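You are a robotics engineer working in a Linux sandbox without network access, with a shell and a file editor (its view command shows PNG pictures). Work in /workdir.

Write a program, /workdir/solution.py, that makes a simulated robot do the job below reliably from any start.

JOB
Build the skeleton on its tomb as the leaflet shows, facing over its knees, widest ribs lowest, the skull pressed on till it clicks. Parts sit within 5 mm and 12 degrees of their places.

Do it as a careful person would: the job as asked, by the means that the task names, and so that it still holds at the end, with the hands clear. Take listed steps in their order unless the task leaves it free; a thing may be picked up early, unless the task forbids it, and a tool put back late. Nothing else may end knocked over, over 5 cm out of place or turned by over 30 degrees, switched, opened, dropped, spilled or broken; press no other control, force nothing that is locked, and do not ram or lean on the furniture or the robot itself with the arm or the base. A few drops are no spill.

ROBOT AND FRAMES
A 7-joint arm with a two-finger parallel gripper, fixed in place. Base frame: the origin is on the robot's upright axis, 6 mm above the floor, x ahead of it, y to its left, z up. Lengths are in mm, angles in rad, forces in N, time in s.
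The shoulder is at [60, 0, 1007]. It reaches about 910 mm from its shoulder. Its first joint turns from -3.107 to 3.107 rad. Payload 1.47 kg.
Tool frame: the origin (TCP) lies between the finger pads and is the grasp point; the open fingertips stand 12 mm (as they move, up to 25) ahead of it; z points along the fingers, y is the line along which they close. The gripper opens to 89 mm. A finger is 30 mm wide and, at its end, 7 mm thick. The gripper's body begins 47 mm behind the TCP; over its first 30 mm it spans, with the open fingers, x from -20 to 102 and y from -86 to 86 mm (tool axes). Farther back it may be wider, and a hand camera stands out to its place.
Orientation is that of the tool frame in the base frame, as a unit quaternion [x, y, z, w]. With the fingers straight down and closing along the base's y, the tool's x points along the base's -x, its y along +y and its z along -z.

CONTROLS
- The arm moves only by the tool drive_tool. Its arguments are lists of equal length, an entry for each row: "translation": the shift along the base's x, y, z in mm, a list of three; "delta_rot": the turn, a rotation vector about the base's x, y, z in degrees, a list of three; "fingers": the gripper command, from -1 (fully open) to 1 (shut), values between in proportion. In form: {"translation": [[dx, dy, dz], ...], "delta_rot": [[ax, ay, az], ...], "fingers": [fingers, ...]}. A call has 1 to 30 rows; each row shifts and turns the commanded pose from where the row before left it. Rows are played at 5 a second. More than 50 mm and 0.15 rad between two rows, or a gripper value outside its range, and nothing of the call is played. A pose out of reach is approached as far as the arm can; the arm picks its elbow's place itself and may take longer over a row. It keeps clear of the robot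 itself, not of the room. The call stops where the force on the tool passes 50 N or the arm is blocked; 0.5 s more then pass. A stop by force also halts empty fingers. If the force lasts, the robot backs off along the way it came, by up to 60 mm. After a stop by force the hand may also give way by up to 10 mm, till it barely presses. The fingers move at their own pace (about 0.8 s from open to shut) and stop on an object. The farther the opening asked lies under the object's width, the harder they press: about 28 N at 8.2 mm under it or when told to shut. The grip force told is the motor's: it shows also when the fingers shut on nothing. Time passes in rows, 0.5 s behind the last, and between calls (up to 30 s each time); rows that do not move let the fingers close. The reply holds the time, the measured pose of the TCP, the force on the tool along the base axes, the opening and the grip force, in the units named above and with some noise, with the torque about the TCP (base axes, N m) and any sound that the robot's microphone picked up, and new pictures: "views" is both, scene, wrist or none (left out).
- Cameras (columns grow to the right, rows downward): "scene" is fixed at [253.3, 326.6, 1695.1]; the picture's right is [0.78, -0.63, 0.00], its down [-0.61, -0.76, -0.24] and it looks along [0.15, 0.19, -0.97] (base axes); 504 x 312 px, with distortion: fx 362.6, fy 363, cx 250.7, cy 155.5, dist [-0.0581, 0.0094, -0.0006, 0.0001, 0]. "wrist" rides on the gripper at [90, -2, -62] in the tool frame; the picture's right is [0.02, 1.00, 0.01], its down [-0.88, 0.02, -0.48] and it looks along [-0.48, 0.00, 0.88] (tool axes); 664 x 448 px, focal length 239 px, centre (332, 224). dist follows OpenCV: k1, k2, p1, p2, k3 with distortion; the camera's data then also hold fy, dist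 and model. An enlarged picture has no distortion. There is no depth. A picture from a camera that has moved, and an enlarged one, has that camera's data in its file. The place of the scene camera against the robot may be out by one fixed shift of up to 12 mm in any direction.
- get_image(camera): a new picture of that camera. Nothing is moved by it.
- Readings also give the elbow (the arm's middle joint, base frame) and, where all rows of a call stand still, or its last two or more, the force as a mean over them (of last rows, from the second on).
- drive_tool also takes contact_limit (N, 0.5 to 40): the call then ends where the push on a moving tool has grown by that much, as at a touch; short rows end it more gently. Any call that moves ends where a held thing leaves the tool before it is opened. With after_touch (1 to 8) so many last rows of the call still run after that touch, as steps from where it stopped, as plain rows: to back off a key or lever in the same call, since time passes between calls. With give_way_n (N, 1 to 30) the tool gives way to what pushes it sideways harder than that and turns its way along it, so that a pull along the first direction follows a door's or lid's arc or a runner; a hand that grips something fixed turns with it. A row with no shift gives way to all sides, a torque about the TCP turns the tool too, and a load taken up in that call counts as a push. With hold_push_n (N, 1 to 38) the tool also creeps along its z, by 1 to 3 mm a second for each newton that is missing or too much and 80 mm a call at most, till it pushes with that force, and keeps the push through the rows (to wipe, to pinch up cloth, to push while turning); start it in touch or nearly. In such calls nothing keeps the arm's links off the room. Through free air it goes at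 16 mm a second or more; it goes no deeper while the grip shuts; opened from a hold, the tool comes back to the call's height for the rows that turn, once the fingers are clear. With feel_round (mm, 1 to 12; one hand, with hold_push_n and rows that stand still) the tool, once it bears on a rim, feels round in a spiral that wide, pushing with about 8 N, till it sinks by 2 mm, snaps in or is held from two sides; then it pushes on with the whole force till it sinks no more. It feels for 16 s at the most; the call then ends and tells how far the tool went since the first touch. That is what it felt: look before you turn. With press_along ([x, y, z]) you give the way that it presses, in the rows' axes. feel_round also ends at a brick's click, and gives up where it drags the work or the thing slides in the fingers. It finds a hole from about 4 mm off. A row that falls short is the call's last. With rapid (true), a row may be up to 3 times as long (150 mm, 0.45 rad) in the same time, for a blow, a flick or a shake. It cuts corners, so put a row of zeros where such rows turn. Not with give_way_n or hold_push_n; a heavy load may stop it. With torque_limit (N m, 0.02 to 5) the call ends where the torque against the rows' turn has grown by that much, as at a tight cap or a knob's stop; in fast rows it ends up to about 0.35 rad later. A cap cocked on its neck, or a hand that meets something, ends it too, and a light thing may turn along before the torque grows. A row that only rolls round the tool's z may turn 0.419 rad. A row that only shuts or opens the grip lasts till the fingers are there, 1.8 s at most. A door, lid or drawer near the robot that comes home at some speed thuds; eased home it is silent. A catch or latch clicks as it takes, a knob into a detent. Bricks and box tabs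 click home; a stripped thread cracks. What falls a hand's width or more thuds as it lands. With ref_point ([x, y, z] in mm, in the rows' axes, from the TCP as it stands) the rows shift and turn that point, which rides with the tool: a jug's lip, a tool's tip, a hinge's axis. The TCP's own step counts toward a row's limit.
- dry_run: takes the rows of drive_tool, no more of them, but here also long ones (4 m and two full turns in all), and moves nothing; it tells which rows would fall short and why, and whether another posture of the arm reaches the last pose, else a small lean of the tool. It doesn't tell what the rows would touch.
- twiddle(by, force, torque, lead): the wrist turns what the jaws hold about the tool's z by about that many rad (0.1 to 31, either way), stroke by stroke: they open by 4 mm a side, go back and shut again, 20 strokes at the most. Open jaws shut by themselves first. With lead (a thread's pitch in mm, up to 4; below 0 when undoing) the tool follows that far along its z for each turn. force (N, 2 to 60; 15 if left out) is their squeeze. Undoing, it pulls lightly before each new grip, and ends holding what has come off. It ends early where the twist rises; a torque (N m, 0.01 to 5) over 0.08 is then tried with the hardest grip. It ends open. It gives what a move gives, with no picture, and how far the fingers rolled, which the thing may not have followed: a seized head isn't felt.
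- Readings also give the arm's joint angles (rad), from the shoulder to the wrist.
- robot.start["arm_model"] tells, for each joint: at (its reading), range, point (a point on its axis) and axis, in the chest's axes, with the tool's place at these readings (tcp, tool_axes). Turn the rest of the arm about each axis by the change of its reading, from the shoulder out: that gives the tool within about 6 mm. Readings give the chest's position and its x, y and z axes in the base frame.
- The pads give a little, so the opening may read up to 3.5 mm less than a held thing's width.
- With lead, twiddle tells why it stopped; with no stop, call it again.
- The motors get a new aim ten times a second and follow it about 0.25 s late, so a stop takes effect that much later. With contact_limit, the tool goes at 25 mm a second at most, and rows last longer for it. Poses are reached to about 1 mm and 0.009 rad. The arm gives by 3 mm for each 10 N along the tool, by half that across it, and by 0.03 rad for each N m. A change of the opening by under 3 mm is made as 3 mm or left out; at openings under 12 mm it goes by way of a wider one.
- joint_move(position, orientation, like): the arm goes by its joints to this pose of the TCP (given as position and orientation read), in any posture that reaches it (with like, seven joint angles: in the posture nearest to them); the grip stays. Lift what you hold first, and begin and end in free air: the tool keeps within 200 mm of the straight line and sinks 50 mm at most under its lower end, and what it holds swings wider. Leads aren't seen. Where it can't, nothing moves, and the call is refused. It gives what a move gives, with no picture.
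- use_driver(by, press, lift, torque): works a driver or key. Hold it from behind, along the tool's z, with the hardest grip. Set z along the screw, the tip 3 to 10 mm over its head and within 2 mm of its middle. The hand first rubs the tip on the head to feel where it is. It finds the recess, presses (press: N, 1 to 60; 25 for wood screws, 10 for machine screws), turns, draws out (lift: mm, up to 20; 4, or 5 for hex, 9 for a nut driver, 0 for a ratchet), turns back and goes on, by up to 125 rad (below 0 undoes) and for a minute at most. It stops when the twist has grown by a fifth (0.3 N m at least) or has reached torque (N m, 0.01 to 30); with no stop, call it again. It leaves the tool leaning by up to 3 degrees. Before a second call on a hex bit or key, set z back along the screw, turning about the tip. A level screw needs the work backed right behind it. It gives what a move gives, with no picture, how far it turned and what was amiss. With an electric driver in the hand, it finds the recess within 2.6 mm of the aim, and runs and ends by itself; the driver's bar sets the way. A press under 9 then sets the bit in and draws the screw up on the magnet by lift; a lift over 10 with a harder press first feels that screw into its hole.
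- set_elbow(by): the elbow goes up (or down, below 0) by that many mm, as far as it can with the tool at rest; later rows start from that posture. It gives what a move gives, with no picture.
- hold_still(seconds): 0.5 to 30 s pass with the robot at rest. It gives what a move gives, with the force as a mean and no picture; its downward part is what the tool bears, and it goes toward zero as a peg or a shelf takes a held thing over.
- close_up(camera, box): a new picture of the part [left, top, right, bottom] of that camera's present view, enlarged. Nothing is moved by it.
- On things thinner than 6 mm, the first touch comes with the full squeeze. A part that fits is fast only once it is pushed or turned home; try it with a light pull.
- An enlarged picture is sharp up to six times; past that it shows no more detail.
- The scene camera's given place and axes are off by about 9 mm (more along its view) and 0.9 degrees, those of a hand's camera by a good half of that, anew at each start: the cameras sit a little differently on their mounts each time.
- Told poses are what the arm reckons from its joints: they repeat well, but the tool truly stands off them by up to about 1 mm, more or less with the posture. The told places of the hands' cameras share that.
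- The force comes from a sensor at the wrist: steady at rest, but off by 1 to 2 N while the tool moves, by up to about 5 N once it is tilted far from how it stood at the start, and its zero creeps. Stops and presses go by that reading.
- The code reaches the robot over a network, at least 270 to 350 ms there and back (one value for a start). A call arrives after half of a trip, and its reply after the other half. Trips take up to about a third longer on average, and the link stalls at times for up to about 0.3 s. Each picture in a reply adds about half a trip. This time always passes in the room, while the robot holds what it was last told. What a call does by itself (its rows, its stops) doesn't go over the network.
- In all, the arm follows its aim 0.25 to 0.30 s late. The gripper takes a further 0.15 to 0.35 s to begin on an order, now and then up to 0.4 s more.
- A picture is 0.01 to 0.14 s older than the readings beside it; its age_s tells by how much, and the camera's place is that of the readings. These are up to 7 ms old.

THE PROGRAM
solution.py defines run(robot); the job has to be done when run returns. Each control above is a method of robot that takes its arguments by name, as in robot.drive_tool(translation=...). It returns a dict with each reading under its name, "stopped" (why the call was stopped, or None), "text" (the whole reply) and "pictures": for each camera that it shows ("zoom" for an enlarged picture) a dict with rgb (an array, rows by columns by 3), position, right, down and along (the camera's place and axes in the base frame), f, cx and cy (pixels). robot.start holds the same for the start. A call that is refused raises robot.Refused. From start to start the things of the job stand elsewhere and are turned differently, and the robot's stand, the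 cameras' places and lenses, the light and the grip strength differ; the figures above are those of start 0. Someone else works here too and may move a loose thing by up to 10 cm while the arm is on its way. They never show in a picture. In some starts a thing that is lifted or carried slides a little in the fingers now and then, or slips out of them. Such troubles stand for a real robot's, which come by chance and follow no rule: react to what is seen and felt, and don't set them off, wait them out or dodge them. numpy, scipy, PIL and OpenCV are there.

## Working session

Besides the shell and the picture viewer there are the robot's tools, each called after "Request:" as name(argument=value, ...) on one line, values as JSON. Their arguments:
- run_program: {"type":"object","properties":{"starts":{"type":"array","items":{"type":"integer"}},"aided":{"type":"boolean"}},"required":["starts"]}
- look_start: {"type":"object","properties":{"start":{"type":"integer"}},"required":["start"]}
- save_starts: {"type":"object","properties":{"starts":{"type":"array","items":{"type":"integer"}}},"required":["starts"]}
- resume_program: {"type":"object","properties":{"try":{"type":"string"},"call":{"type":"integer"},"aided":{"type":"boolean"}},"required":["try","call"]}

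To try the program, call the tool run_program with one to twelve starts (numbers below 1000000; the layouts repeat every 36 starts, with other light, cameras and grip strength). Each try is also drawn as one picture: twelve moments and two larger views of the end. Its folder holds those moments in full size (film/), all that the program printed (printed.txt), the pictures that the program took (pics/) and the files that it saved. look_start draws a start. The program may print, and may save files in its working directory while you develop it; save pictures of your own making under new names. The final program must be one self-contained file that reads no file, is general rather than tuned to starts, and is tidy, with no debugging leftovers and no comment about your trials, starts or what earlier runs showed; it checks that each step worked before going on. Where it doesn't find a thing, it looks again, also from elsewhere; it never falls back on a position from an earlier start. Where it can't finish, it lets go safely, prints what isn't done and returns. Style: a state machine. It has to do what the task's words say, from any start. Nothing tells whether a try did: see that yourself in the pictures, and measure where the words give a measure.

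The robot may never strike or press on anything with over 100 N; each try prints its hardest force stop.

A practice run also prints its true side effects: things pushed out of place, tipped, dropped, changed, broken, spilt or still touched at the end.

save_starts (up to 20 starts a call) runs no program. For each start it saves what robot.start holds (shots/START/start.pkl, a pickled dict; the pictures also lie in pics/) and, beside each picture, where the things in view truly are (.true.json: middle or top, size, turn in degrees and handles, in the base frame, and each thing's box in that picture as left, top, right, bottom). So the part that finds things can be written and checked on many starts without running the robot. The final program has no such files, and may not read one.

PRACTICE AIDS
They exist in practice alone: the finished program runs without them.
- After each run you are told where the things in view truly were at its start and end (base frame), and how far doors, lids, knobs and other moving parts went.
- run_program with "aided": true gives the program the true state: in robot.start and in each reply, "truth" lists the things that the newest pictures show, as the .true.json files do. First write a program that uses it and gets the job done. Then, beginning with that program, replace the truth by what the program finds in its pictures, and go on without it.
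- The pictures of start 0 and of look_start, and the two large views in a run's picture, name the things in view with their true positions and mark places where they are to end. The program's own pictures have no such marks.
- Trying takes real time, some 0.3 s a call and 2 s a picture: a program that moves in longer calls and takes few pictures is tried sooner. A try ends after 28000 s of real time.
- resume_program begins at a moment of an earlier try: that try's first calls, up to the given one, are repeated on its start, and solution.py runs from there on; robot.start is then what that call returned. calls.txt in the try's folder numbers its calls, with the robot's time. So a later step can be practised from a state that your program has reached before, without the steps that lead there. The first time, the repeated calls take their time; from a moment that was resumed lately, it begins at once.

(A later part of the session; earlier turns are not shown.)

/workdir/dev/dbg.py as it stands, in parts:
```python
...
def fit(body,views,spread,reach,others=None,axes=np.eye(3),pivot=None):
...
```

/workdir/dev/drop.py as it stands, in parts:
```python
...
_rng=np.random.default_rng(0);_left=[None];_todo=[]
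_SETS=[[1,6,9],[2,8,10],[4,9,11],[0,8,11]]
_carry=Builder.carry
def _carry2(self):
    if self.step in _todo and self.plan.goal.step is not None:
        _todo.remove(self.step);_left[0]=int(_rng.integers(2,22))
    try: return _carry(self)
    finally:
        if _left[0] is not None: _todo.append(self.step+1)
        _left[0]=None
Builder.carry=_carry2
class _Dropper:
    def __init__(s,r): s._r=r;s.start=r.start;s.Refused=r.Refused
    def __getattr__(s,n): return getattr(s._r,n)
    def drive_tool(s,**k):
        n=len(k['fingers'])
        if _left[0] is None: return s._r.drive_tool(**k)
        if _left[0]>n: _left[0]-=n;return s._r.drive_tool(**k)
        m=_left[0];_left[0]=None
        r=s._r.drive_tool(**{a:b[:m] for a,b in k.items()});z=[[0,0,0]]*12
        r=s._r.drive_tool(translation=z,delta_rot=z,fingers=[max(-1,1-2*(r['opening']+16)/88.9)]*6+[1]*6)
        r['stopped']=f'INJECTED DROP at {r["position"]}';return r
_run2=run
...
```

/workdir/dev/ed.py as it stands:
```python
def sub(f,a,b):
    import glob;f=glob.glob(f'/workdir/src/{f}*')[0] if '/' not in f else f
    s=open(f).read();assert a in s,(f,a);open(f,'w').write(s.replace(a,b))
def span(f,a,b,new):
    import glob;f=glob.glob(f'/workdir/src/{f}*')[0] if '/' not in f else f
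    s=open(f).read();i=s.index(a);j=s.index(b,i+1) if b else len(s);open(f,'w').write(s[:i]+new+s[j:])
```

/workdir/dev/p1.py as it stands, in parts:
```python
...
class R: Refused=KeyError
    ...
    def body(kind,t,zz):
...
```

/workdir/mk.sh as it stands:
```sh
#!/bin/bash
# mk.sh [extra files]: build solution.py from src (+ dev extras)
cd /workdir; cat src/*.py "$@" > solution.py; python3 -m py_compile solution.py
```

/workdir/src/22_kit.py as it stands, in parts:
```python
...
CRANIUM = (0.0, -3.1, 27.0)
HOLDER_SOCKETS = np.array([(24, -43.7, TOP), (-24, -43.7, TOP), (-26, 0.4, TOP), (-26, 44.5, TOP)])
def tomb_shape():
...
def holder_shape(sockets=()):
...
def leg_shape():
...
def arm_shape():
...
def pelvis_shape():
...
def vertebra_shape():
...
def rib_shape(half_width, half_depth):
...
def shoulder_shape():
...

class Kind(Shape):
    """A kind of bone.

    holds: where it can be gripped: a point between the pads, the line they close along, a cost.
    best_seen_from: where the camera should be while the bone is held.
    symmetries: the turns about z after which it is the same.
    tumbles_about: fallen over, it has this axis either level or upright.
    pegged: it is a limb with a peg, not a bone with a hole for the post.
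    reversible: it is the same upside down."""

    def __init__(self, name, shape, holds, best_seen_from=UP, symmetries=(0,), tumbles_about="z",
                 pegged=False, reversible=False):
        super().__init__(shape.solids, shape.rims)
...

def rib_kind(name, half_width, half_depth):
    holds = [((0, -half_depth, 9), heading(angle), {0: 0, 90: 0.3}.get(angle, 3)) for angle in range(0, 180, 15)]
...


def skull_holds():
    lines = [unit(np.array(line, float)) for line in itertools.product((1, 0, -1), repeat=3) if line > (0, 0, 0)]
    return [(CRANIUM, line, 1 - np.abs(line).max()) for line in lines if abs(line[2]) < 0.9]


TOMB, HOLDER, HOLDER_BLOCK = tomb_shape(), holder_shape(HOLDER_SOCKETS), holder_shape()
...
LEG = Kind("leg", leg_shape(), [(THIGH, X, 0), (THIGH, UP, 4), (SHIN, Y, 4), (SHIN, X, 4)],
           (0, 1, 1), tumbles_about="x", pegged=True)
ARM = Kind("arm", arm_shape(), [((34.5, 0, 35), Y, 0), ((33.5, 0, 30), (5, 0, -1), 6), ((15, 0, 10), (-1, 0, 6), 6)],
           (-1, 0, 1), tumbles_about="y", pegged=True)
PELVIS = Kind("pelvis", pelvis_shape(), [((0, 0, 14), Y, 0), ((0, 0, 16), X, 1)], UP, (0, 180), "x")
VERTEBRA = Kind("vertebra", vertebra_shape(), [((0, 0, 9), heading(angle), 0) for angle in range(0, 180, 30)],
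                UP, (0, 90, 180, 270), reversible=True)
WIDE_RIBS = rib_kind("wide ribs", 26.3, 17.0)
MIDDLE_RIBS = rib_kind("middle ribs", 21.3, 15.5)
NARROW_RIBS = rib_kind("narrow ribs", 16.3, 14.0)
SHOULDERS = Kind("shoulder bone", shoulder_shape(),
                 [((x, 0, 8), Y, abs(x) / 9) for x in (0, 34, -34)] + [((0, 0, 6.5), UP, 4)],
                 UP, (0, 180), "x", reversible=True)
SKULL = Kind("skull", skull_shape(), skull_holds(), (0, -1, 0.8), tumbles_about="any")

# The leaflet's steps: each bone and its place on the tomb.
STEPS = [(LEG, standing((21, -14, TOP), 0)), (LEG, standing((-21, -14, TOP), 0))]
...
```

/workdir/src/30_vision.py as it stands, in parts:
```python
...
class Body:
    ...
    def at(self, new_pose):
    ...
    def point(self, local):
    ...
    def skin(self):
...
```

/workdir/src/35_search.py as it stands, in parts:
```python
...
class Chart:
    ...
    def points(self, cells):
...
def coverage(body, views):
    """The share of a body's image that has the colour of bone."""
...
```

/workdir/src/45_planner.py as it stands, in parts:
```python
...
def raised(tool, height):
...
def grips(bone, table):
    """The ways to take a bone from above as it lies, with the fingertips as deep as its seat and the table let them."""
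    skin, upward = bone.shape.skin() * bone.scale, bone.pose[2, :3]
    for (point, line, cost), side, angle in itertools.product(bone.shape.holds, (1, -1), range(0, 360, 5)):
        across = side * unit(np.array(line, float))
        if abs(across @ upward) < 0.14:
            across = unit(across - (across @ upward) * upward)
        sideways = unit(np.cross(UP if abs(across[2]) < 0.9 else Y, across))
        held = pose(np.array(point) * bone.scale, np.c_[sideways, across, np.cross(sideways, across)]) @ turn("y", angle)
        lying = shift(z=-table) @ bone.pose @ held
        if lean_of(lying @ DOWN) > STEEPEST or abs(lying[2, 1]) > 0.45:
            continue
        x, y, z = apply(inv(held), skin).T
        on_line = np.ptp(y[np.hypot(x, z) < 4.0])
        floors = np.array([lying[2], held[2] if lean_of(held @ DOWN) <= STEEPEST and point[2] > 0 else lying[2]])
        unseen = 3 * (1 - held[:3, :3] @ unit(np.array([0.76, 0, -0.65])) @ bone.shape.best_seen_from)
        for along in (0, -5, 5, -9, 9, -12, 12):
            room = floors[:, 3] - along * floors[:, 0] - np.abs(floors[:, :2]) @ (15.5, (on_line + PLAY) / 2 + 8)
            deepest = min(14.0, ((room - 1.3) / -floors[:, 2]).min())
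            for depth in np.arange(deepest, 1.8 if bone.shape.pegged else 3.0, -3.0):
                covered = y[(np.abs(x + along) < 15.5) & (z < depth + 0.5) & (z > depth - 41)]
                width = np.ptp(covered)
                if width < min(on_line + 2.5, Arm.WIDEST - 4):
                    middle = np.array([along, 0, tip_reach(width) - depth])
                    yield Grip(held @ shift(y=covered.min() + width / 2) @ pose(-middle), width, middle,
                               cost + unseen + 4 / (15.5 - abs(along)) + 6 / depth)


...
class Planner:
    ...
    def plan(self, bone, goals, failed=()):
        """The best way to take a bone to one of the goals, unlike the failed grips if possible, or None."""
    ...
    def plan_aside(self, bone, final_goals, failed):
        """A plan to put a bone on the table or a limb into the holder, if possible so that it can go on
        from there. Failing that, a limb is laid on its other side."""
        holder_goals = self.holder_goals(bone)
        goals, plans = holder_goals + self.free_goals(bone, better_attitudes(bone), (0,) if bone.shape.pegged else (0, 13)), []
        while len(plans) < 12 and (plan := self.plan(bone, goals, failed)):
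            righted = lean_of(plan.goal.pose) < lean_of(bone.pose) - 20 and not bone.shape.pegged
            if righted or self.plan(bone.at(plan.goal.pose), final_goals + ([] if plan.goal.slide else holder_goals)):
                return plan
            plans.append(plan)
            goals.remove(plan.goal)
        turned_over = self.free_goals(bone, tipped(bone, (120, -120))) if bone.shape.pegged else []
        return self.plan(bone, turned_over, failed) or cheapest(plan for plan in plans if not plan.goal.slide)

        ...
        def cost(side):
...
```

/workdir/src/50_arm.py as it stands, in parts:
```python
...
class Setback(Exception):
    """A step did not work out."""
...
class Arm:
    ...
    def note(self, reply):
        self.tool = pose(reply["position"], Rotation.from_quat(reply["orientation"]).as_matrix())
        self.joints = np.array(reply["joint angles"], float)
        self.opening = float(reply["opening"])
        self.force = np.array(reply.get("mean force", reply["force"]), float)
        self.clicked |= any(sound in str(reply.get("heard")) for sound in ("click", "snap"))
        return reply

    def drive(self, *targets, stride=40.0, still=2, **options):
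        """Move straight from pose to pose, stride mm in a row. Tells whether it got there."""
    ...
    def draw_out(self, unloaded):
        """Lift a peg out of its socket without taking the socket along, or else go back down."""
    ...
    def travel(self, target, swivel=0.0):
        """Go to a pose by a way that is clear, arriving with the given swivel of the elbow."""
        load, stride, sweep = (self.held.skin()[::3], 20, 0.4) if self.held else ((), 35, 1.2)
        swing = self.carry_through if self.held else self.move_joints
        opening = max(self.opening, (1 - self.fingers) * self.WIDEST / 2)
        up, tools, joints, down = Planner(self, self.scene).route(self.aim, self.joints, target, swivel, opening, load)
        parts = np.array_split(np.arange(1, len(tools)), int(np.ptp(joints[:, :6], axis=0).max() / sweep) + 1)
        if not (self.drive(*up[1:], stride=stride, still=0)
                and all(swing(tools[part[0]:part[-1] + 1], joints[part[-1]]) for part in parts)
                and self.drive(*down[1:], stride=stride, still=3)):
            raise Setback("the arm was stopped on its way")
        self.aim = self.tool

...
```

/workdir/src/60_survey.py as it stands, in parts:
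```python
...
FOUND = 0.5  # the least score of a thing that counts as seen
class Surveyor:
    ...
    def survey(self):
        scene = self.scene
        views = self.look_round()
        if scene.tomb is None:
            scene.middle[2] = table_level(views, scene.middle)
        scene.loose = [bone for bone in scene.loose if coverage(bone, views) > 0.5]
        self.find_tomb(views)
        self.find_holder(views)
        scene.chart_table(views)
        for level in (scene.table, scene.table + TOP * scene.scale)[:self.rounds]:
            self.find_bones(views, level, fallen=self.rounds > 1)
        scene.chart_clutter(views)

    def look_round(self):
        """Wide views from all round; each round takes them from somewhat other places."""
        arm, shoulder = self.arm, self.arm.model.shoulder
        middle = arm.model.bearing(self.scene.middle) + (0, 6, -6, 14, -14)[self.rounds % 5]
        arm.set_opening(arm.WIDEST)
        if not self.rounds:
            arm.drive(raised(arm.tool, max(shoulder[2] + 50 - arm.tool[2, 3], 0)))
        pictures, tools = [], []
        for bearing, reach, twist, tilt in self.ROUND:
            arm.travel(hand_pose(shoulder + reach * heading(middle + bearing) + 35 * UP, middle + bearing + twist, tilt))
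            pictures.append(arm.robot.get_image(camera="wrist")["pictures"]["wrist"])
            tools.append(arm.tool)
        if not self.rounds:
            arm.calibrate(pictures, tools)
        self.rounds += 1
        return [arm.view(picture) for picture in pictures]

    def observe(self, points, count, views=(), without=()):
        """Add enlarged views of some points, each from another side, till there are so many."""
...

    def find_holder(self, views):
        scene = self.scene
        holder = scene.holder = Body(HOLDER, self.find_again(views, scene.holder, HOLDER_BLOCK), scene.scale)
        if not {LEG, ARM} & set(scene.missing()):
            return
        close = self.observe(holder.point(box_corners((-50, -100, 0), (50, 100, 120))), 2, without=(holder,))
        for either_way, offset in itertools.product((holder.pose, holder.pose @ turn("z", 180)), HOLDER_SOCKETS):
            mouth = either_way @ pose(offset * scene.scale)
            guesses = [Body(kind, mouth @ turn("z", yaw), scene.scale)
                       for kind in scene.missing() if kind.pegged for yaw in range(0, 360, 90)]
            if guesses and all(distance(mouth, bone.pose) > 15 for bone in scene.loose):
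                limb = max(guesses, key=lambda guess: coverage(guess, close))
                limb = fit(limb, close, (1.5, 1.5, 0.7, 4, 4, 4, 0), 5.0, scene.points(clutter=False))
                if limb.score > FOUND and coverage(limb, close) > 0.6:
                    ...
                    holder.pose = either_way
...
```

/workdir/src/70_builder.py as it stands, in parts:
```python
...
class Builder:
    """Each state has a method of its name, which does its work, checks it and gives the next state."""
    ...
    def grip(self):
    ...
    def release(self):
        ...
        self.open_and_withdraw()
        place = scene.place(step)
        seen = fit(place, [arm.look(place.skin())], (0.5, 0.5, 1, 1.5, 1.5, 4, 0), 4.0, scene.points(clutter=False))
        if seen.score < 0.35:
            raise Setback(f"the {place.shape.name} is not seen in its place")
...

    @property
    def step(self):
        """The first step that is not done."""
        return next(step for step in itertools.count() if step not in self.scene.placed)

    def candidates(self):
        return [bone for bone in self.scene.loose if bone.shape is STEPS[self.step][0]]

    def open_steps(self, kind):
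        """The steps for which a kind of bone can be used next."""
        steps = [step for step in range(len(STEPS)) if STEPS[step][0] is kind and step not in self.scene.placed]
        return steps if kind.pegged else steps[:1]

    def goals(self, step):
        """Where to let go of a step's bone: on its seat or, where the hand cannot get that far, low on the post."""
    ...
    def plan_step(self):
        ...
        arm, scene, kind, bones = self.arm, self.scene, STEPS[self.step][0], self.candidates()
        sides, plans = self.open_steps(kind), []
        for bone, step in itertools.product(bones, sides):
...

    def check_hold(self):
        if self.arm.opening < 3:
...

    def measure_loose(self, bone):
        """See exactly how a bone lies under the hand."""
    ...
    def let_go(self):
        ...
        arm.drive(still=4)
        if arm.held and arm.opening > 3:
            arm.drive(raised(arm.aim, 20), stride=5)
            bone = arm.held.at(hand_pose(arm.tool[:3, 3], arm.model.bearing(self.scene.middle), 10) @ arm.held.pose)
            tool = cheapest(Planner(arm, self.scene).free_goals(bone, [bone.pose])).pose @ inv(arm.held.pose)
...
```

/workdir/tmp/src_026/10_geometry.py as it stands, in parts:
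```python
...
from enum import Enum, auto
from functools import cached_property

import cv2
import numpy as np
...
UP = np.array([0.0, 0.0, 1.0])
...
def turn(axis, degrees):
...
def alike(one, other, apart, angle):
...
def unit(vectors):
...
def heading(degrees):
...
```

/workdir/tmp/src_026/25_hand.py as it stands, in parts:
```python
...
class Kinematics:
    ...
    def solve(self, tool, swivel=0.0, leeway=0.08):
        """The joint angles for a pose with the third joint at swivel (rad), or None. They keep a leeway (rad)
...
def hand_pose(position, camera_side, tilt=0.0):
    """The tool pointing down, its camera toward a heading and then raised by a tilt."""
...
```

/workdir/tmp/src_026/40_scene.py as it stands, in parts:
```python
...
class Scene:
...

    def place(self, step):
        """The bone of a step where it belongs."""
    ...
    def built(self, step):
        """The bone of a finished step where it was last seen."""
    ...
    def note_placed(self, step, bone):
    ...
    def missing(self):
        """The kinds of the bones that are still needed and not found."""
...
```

```bash
cd /workdir/dev && cat > e.py <<'EOF'
from ed import *
# holds
sub('22','''class Kind(Shape):
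    """A kind of bone.

    holds: where it can be gripped: a point between the pads, the line they close along, a cost.
''','''class Hold(NamedTuple):
    """A point between the pads, the line they close along, a cost, and how far the tips may reach past the point."""
    point: tuple
    line: tuple
    cost: float = 0.0
    depth: float = 14.0


class Kind(Shape):
    """A kind of bone.

    holds: where it can be gripped.
''')
sub('10','from functools import cached_property\n','from functools import cached_property\nfrom typing import NamedTuple\n')
span('22','def rib_kind','SKULL = Kind','''def rib_kind(name, half_width, half_depth):
    holds = [Hold((0, -half_depth, 9), heading(angle), {0: 0, 90: 0.3}.get(angle, 3)) for angle in range(0, 180, 15)]
    return Kind(name, rib_shape(half_width, half_depth), holds, reversible=True)


def skull_holds():
    lines = [unit(np.array(line, float)) for line in itertools.product((1, 0, -1), repeat=3) if line > (0, 0, 0)]
    return [Hold(CRANIUM, line, 1 - np.abs(line).max()) for line in lines if abs(line[2]) < 0.9]


THIGH, SHIN = (0, -25.5, 8.5), (0, -52.3, -26)
LEG_HOLDS = [Hold(THIGH, X), Hold(THIGH, UP, 4), Hold(SHIN, Y, 4), Hold(SHIN, X, 4)]
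ARM_HOLDS = [Hold((34.5, 0, 35), Y), Hold((33.5, 0, 30), (5, 0, -1), 6), Hold((15, 0, 10), (-1, 0, 6), 6)]
SHOULDER_HOLDS = ([Hold((x, 0, 8), Y, abs(x) / 9) for x in (0, 34, -34)]
                  + [Hold((0, y, 6.5), UP, 4, depth=4) for y in (7, -7)])

TOMB, HOLDER, HOLDER_BLOCK = tomb_shape(), holder_shape(HOLDER_SOCKETS), holder_shape()
LEG = Kind("leg", leg_shape(), LEG_HOLDS, (0, 1, 1), tumbles_about="x", pegged=True)
ARM = Kind("arm", arm_shape(), ARM_HOLDS, (-1, 0, 1), tumbles_about="y", pegged=True)
PELVIS = Kind("pelvis", pelvis_shape(), [Hold((0, 0, 14), Y), Hold((0, 0, 16), X, 1)], UP, (0, 180), "x")
VERTEBRA = Kind("vertebra", vertebra_shape(), [Hold((0, 0, 9), heading(angle)) for angle in range(0, 180, 30)],
                UP, (0, 90, 180, 270), reversible=True)
WIDE_RIBS = rib_kind("wide ribs", 26.3, 17.0)
MIDDLE_RIBS = rib_kind("middle ribs", 21.3, 15.5)
NARROW_RIBS = rib_kind("narrow ribs", 16.3, 14.0)
SHOULDERS = Kind("shoulder bone", shoulder_shape(), SHOULDER_HOLDS, UP, (0, 180), "x", reversible=True)
''')
sub('45','for (point, line, cost), side, angle in','for (point, line, cost, most), side, angle in')
sub('45','deepest = min(14.0,','deepest = min(most,')
sub('45','(0, 13))','(0, 5, 13))')
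sub('45','for along in (0, -5, 5, -9, 9, -12, 12):','for along in (0, -5, 5, -9, 9) + (-12, 12) * bone.shape.pegged:')
# steps known to the scene
span('70','    @property\n    def step','    def candidates','''    @property
    def step(self):
        return self.scene.step

''')
span('70','    def open_steps','    def goals','')
sub('70','self.open_steps(','self.scene.open_steps(')
sub('40','''    def place(self, step):''','''    @property
    def step(self):
        """The first step that is not done."""
        return next(step for step in itertools.count() if step not in self.placed)

    def open_steps(self, kind):
        """The steps for which a kind of bone can be used next."""
        steps = [step for step in range(len(STEPS)) if STEPS[step][0] is kind and step not in self.placed]
        return steps if kind.pegged else steps[:1]

    def place(self, step):''')
# survey
span('60','        for bearing, reach, twist, tilt in self.ROUND','        if not self.rounds:\n            arm.calibrate','''        for offset, reach, twist, tilt in self.ROUND:
            bearing = np.clip(middle + offset, -98, 98)
            tool = hand_pose(shoulder + reach * heading(bearing) + 35 * UP, bearing + twist, tilt)
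            if arm.model.solve(tool) is not None:
                arm.travel(tool)
                pictures.append(arm.robot.get_image(camera="wrist")["pictures"]["wrist"])
                tools.append(arm.tool)
''')
sub('60','''        self.find_holder(views)
''','''        if self.rounds > 1 and scene.step < len(STEPS):
            self.find_in_place(STEPS[scene.step][0])
        self.find_holder(views)
''')
sub('60','''    def find_holder(self''','''    def see_place(self, step, views):
        """The best fit of a step's bone about its place."""
        place, others = self.scene.place(step), self.scene.points(step, clutter=False)
        guesses = [place.at(place.pose @ turn("x", lean) @ turn("z", yaw)) for lean in (0, 4, -4) for yaw in (0, 5, -5)]
        fits = [fit(guess, views, (1, 1, 2, 3, 3, 3, 0), 4.0, others) for guess in guesses[:9 if place.shape.pegged else 3]]
        return max(fits, key=lambda body: body.score)

    def find_in_place(self, kind):
        """A bone that has left the fingers may have dropped home. A limb that sits badly is taken anew."""
        scene = self.scene
        for step in scene.open_steps(kind) if kind in scene.missing() else ():
            place = scene.place(step)
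            views = self.observe(place.skin(), 3, without=(scene.tomb, *scene.placed))
            seen = self.see_place(step, views)
            if seen.score > FOUND and coverage(seen, views) > 0.6:
                if alike(seen.pose, place.pose, 4.5 if kind.pegged else 6, 11):
                    scene.note_placed(step, seen)
                elif kind.pegged:
                    scene.loose.append(seen)
                return

    def find_holder(self''')
sub('70','''            place = scene.place(step)
            seen = fit(scene.built(step), views, (1, 1, 1, 2, 2, 3, 0), 4.0, scene.points(step, clutter=False))
''','''            place, seen = scene.place(step), self.surveyor.see_place(step, views)
''')
span('70','    def check_hold','    def measure_loose','''    def holding(self):
        """Whether the fingers are still on the bone, and not shut or on the post."""
        return self.arm.held is not None and self.arm.opening > 0.62 * self.plan.grip.width

    def check_hold(self):
        if not self.holding():
            raise Setback(f"the {self.plan.bone.shape.name} is no longer in the fingers")

''')
sub('70','''        if arm.held and arm.opening > 3:
            arm.drive(raised(arm.aim, 20), stride=5)
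''','''        if self.holding() and arm.draw_out(arm.force):
''')
sub('50','''        return reply

''','''        if "left the tool" in str(reply.get("stopped")):
            self.held = None
        return reply

''')
sub('50','raise Setback("the arm was stopped on its way")','raise Setback("the bone has slipped out" if len(load) and not self.held else "the hand was stopped on its way")')
sub('./drop.py',"INJECTED DROP at","INJECTED left the tool at")
sub('./drop.py',"_SETS=[[1,6,9],[2,8,10],[4,9,11],[0,8,11]]","_SETS=[[1,6,9],[0,8,10],[1,9,11],[0,8,11]]")
sub('./drop.py',"class _Dropper:","""_lu=Builder.lined_up;_once=[3,7]
def _lined(self,within):
    ok=_lu(self,within)
    if ok and within>2 and self.step in _once and self.plan.goal.step is not None: _once.remove(self.step);_left[0]=2
    return ok
Builder.lined_up=_lined
class _Dropper:""")
sub('./drop.py',"{a:b[:m] for a,b in k.items()}","{a:b[:m] if isinstance(b,list) else b for a,b in k.items()}")
sub('./drop.py',"_rng.integers(2,22)","_rng.integers(3,12 if self.step<2 else 22)")
EOF
python3 e.py; cd ..; ./mk.sh dev/dbg.py dev/drop.py; grep -n "arm.held\b" src/70_builder.py | cut -c1-140; cd dev; OMP_NUM_THREADS=1 timeout 300 python3 p2.py 12 shoS
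```

```text
146:        arm.held = bone.at(inv(before) @ bone.pose)
153:        arm.travel(aiming(plan.goal.pose @ inv(arm.held.pose), plan.goal, plan.aside), plan.place_swivel)
160:        mouth = plan.goal.pose[:3, 3] + (0 if arm.held.shape.pegged else plan.goal.slide) * UP
161:        close = arm.look(np.r_[apply(arm.tool, arm.held.skin()), mouth + 12 * np.c_[circle(8), np.zeros(8)]], 5)
163:        if not alike(inv(arm.held.pose), plan.grip.tool, 3, 8):
173:        grip = replace(plan.grip, tool=inv(self.arm.held.pose))
183:        tool = self.plan.goal.pose @ inv(self.arm.held.pose)
202:        seat = goal.pose @ inv(arm.held.pose)
324:        return self.arm.held is not None and self.arm.opening > 0.62 * self.plan.grip.width
341:        held, middle = self.arm.held, self.plan.grip.middle
354:        self.arm.held = seen.at(inv(view.tool) @ seen.pose)
360:        held = self.measure_hold(self.arm.look(apply(self.arm.tool, self.arm.held.skin())))
393:        self.arm.held = None
401:            bone = arm.held.at(hand_pose(arm.tool[:3, 3], arm.model.bearing(self.scene.middle), 10) @ arm.held.pose)
402:            tool = cheapest(Planner(arm, self.scene).free_goals(bone, [bone.pose])).pose @ inv(arm.held.pose)
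406:        arm.held = None
shoS 2 / 2 0: g49 A0/56>34^ ok0/0 | 12: g42 A0/56>34^ ok0/0
```

```bash
cd /workdir/dev && cat > e.py <<'EOF'
from ed import *
sub('70','if self.holding() and arm.draw_out(arm.force):','if self.holding() and arm.draw_out(arm.force) and self.holding():')
EOF
python3 e.py; cd ..; ./mk.sh dev/dbg.py dev/drop.py
```

```text
(no output)
```

Request:
run_program(starts=[15,10,13,14])

```text
start 15: the program ran to its end; ended at 1823 s after 1055 calls; force stops 0; side effects: none; picture: runs/029_start15/film.png
truly, at the start (base frame, mm): stone tomb middle [137.0, 566.0, 820.0], turned -133.0 degrees; pelvis middle [360.0, 273.0, 744.0], turned 37.0 degrees; vertebra middle [141.0, 339.0, 739.0], turned -131.0 degrees; vertebra middle [272.0, 269.0, 739.0], turned 124.0 degrees; wide rib ring middle [514.0, 228.0, 741.0], turned -54.0 degrees; middle rib ring middle [436.0, 153.0, 741.0], turned 167.0 degrees; narrow rib ring middle [320.0, 360.0, 741.0], turned 142.0 degrees; shoulder bone middle [432.0, 236.0, 740.0], turned 162.0 degrees; skeleton leg middle [211.0, 475.0, 777.0], turned -42.0 degrees; skeleton arm middle [275.0, 516.0, 826.0], turned -42.0 degrees; skeleton leg middle [245.0, 444.0, 777.0], turned -42.0 degrees; skeleton arm middle [303.0, 547.0, 826.0], turned -42.0 degrees; skull middle [229.0, 346.0, 756.0], turned 112.0 degrees; limb holder middle [277.0, 513.0, 768.0], turned -42.0 degrees; pumpkin knob middle [220.0, 626.0, 748.0], turned 121.0 degrees
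truly, at the end (base frame, mm): stone tomb middle [137.0, 566.0, 820.0], turned -133.0 degrees; pelvis middle [360.0, 273.0, 744.0], turned 37.0 degrees; wide rib ring middle [514.0, 228.0, 741.0], turned -54.0 degrees; middle rib ring middle [436.0, 153.0, 741.0], turned 167.0 degrees; shoulder bone middle [432.0, 236.0, 740.0], turned 162.0 degrees; skeleton leg middle [449.0, 375.0, 741.0], turned -46.0 degrees; skeleton arm middle [275.0, 516.0, 826.0], turned -42.0 degrees; skeleton leg middle [90.0, 582.0, 777.0], turned -133.0 degrees; skeleton arm middle [303.0, 547.0, 826.0], turned -42.0 degrees; limb holder middle [277.0, 513.0, 768.0], turned -42.0 degrees; skeleton leaflet middle [505.0, 576.0, 863.0], turned -37.0 degrees; pumpkin knob middle [220.0, 626.0, 748.0], turned 121.0 degrees; lantern roof middle [248.0, 772.0, 764.0], turned -47.0 degrees
CARRY: the bone has slipped out
GRIP: the fingers did not close on the leg
GRIP: the fingers did not close on the leg
GRIP: the fingers did not close on the leg
GRIP: the fingers did not close on the leg
GRIP: the fingers did not close on the leg
GRIP: the fingers did not close on the leg
GRIP: the fingers did not close on the leg
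GRIP: the fingers did not close on the leg
GRIP: the fingers did not close on the leg
GRIP: the fingers did not close on the leg
GRIP: the fingers did not close on the leg
GRIP: the fingers did not close on the leg
Not done: leg, pelvis, vertebra, vertebra, wide ribs, middle ribs, narrow ribs, shoulder bone, skull, arm, arm, the skull's click

start 10: the program ran to its end; ended at 2332 s after 1343 calls; force stops 0; side effects: none; picture: runs/029_start10/film.png
truly, at the start (base frame, mm): stone tomb middle [367.0, 444.0, 837.0], turned -137.0 degrees; pelvis middle [247.0, 347.0, 751.0], turned 22.0 degrees; vertebra middle [462.0, 414.0, 746.0], turned 123.0 degrees; vertebra middle [135.0, 384.0, 746.0], turned 123.0 degrees; wide rib ring middle [335.0, 255.0, 748.0], turned 81.0 degrees; middle rib ring middle [472.0, 302.0, 748.0], turned 135.0 degrees; narrow rib ring middle [485.0, 469.0, 748.0], turned 43.0 degrees; shoulder bone middle [442.0, 216.0, 747.0], turned -8.0 degrees; skeleton leg middle [245.0, 511.0, 788.0], turned -39.0 degrees; skeleton arm middle [314.0, 562.0, 844.0], turned -39.0 degrees; skeleton leg middle [285.0, 478.0, 788.0], turned -39.0 degrees; skeleton arm middle [344.0, 599.0, 844.0], turned -39.0 degrees; skull middle [94.0, 542.0, 765.0], turned 16.0 degrees; limb holder middle [317.0, 559.0, 778.0], turned -39.0 degrees; skeleton leaflet middle [572.0, 606.0, 873.0], turned -41.0 degrees; pumpkin knob middle [154.0, 628.0, 755.0], turned 107.0 degrees
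truly, at the end (base frame, mm): stone tomb middle [383.0, 398.0, 837.0], turned -111.0 degrees; pelvis middle [247.0, 347.0, 751.0], turned 22.0 degrees; vertebra middle [462.0, 414.0, 746.0], turned 123.0 degrees; vertebra middle [135.0, 384.0, 746.0], turned 123.0 degrees; wide rib ring middle [335.0, 255.0, 748.0], turned 81.0 degrees; middle rib ring middle [472.0, 302.0, 748.0], turned 135.0 degrees; narrow rib ring middle [485.0, 469.0, 748.0], turned 43.0 degrees; shoulder bone middle [442.0, 216.0, 747.0], turned -8.0 degrees; skeleton leg middle [327.0, 395.0, 788.0], turned -111.0 degrees; skeleton arm middle [314.0, 562.0, 844.0], turned -39.0 degrees; skeleton leg middle [178.0, 480.0, 748.0], turned -8.0 degrees; skeleton arm middle [344.0, 599.0, 844.0], turned -39.0 degrees; skull middle [94.0, 542.0, 765.0], turned 16.0 degrees; limb holder middle [317.0, 559.0, 778.0], turned -39.0 degrees; skeleton leaflet middle [572.0, 606.0, 873.0], turned -41.0 degrees; pumpkin knob middle [154.0, 628.0, 755.0], turned 107.0 degrees
CARRY: the bone has slipped out
GRIP: the fingers did not close on the leg
GRIP: the fingers did not close on the leg
APPROACH: the leg is no longer as it was
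GRIP: the fingers did not close on the leg
GRIP: the fingers did not close on the leg
GRIP: the fingers did not close on the leg
CHOOSE: no leg is found
CHOOSE: no leg is found
Not done: leg, pelvis, vertebra, vertebra, wide ribs, middle ribs, narrow ribs, shoulder bone, skull, arm, arm, the skull's click

start 13: the program ran to its end; ended at 1813 s after 1005 calls; force stops 0; side effects: none; picture: runs/029_start13/film.png
truly, at the start (base frame, mm): stone tomb middle [318.0, 471.0, 828.0], turned 51.0 degrees; pelvis middle [431.0, 344.0, 754.0], turned -17.0 degrees; vertebra middle [443.0, 493.0, 749.0], turned 36.0 degrees; vertebra middle [123.0, 427.0, 749.0], turned -158.0 degrees; wide rib ring middle [251.0, 336.0, 751.0], turned 119.0 degrees; middle rib ring middle [484.0, 265.0, 751.0], turned 147.0 degrees; narrow rib ring middle [406.0, 256.0, 751.0], turned 141.0 degrees; shoulder bone middle [358.0, 380.0, 750.0], turned -87.0 degrees; skeleton leg middle [196.0, 559.0, 786.0], turned -30.0 degrees; skeleton arm middle [249.0, 612.0, 834.0], turned -30.0 degrees; skeleton leg middle [235.0, 536.0, 786.0], turned -30.0 degrees; skeleton arm middle [270.0, 648.0, 834.0], turned -30.0 degrees; skull middle [134.0, 670.0, 766.0], turned 100.0 degrees; limb holder middle [252.0, 610.0, 777.0], turned -30.0 degrees
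truly, at the end (base frame, mm): stone tomb middle [318.0, 471.0, 828.0], turned 51.0 degrees; pelvis middle [308.0, 479.0, 820.0], turned -129.0 degrees; vertebra middle [308.0, 479.0, 844.0], turned 51.0 degrees; vertebra middle [308.0, 479.0, 834.0], turned -129.0 degrees; wide rib ring middle [318.0, 471.0, 856.0], turned 51.0 degrees; middle rib ring middle [317.0, 471.0, 869.0], turned 51.0 degrees; narrow rib ring middle [316.0, 472.0, 882.0], turned 51.0 degrees; shoulder bone middle [307.0, 479.0, 895.0], turned 51.0 degrees; skeleton leg middle [340.0, 428.0, 786.0], turned 51.0 degrees; skeleton arm middle [341.0, 519.0, 926.0], turned 50.0 degrees; skeleton leg middle [364.0, 458.0, 786.0], turned 51.0 degrees; skeleton arm middle [274.0, 437.0, 925.0], turned -129.0 degrees; skull middle [309.0, 477.0, 924.0], turned 53.0 degrees; skeleton leaflet middle [546.0, 657.0, 886.0], turned -52.0 degrees; limb holder middle [252.0, 609.0, 777.0], turned -30.0 degrees
CARRY: the bone has slipped out
GRIP: the fingers met something on their way to the vertebra
INSERT: the vertebra is no longer in the fingers
INSERT: the narrow ribs is no longer in the fingers
CARRY: the bone has slipped out
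CARRY: the bone has slipped out
All bones are on the tomb and the skull has clicked.

start 14: the program ran to its end; ended at 2329 s after 1200 calls; force stops 0; side effects: bones skull on the floor; picture: runs/029_start14/film.png
truly, at the start (base frame, mm): stone tomb middle [359.0, 424.0, 833.0], turned -114.0 degrees; pelvis middle [437.0, 400.0, 749.0], turned -144.0 degrees; vertebra middle [531.0, 396.0, 744.0], turned -107.0 degrees; vertebra middle [381.0, 167.0, 744.0], turned 177.0 degrees; wide rib ring middle [212.0, 312.0, 745.0], turned -32.0 degrees; middle rib ring middle [557.0, 348.0, 745.0], turned -100.0 degrees; narrow rib ring middle [446.0, 244.0, 745.0], turned -102.0 degrees; shoulder bone middle [312.0, 220.0, 745.0], turned -68.0 degrees; skeleton leg middle [197.0, 603.0, 786.0], turned -48.0 degrees; skeleton arm middle [273.0, 641.0, 840.0], turned -48.0 degrees; skeleton leg middle [231.0, 564.0, 786.0], turned -48.0 degrees; skeleton arm middle [308.0, 672.0, 840.0], turned -48.0 degrees; skull middle [178.0, 419.0, 763.0], turned -179.0 degrees
truly, at the end (base frame, mm): stone tomb middle [359.0, 424.0, 833.0], turned -114.0 degrees; pelvis middle [372.0, 418.0, 823.0], turned 66.0 degrees; wide rib ring middle [358.0, 424.0, 865.0], turned -114.0 degrees; middle rib ring middle [360.0, 424.0, 880.0], turned -114.0 degrees; narrow rib ring middle [361.0, 423.0, 895.0], turned -114.0 degrees; shoulder bone middle [373.0, 418.0, 909.0], turned 66.0 degrees; skeleton leg middle [303.0, 423.0, 786.0], turned -114.0 degrees; skeleton arm middle [274.0, 641.0, 840.0], turned -48.0 degrees; skeleton leg middle [321.0, 465.0, 786.0], turned -114.0 degrees; skeleton arm middle [309.0, 673.0, 840.0], turned -48.0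 degrees; battery candle middle [115.0, 768.0, 775.0], turned 148.0 degrees; limb holder middle [276.0, 638.0, 775.0], turned -48.0 degrees; pumpkin knob middle [212.0, 735.0, 753.0], turned 172.0 degrees
INSERT: the vertebra is no longer in the fingers
ADAPT: the wide ribs has slid too far in the fingers
INSERT: the narrow ribs is no longer in the fingers
CARRY: the bone has slipped out
CHOOSE: no skull is found
CHOOSE: no skull is found
CHOOSE: no skull is found
CHOOSE: no skull is found
Not done: skull, arm, arm, the skull's click
```

```bash
cd /workdir && ls && ls runs | tail -20 && cat mk.sh lg.sh && wc -l src/*
```

```text
__pycache__
dev
lg.sh
mk.sh
mont.py
ov.py
pics
runs
shots
show.py
solution.py
src
start0
tmp
024_start3
024_start4
024_start6
024_start7
025_start4
026_start2
026_start4
026_start8
027_start11
027_start12
027_start19
027_start9
028_start11
028_start12
028_start15
028_start19
029_start10
029_start13
029_start14
029_start15
#!/bin/bash
# mk.sh [extra files]: build solution.py from src (+ dev extras)
cd /workdir; cat src/*.py "$@" > solution.py; python3 -m py_compile solution.py
#!/bin/bash
# lg.sh run : digest of a log from the first trouble on
awk '/STOP|!!|thud/{f=1} f' runs/$1/log.txt | grep -E 'STOP|!!|thud|plan |spot|NUDGE|LEAVE|END' | grep -v KEY.*stopped | sed -E 's/ +/ /g; s/ x \[.*//; s/; the commanded.*//' | cut -c1-130
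   116 src/10_geometry.py
   122 src/20_shapes.py
   166 src/22_kit.py
   112 src/25_hand.py
   245 src/30_vision.py
   230 src/35_search.py
   126 src/40_scene.py
   385 src/45_planner.py
   151 src/50_arm.py
   158 src/60_survey.py
   411 src/70_builder.py
  2222 total
```

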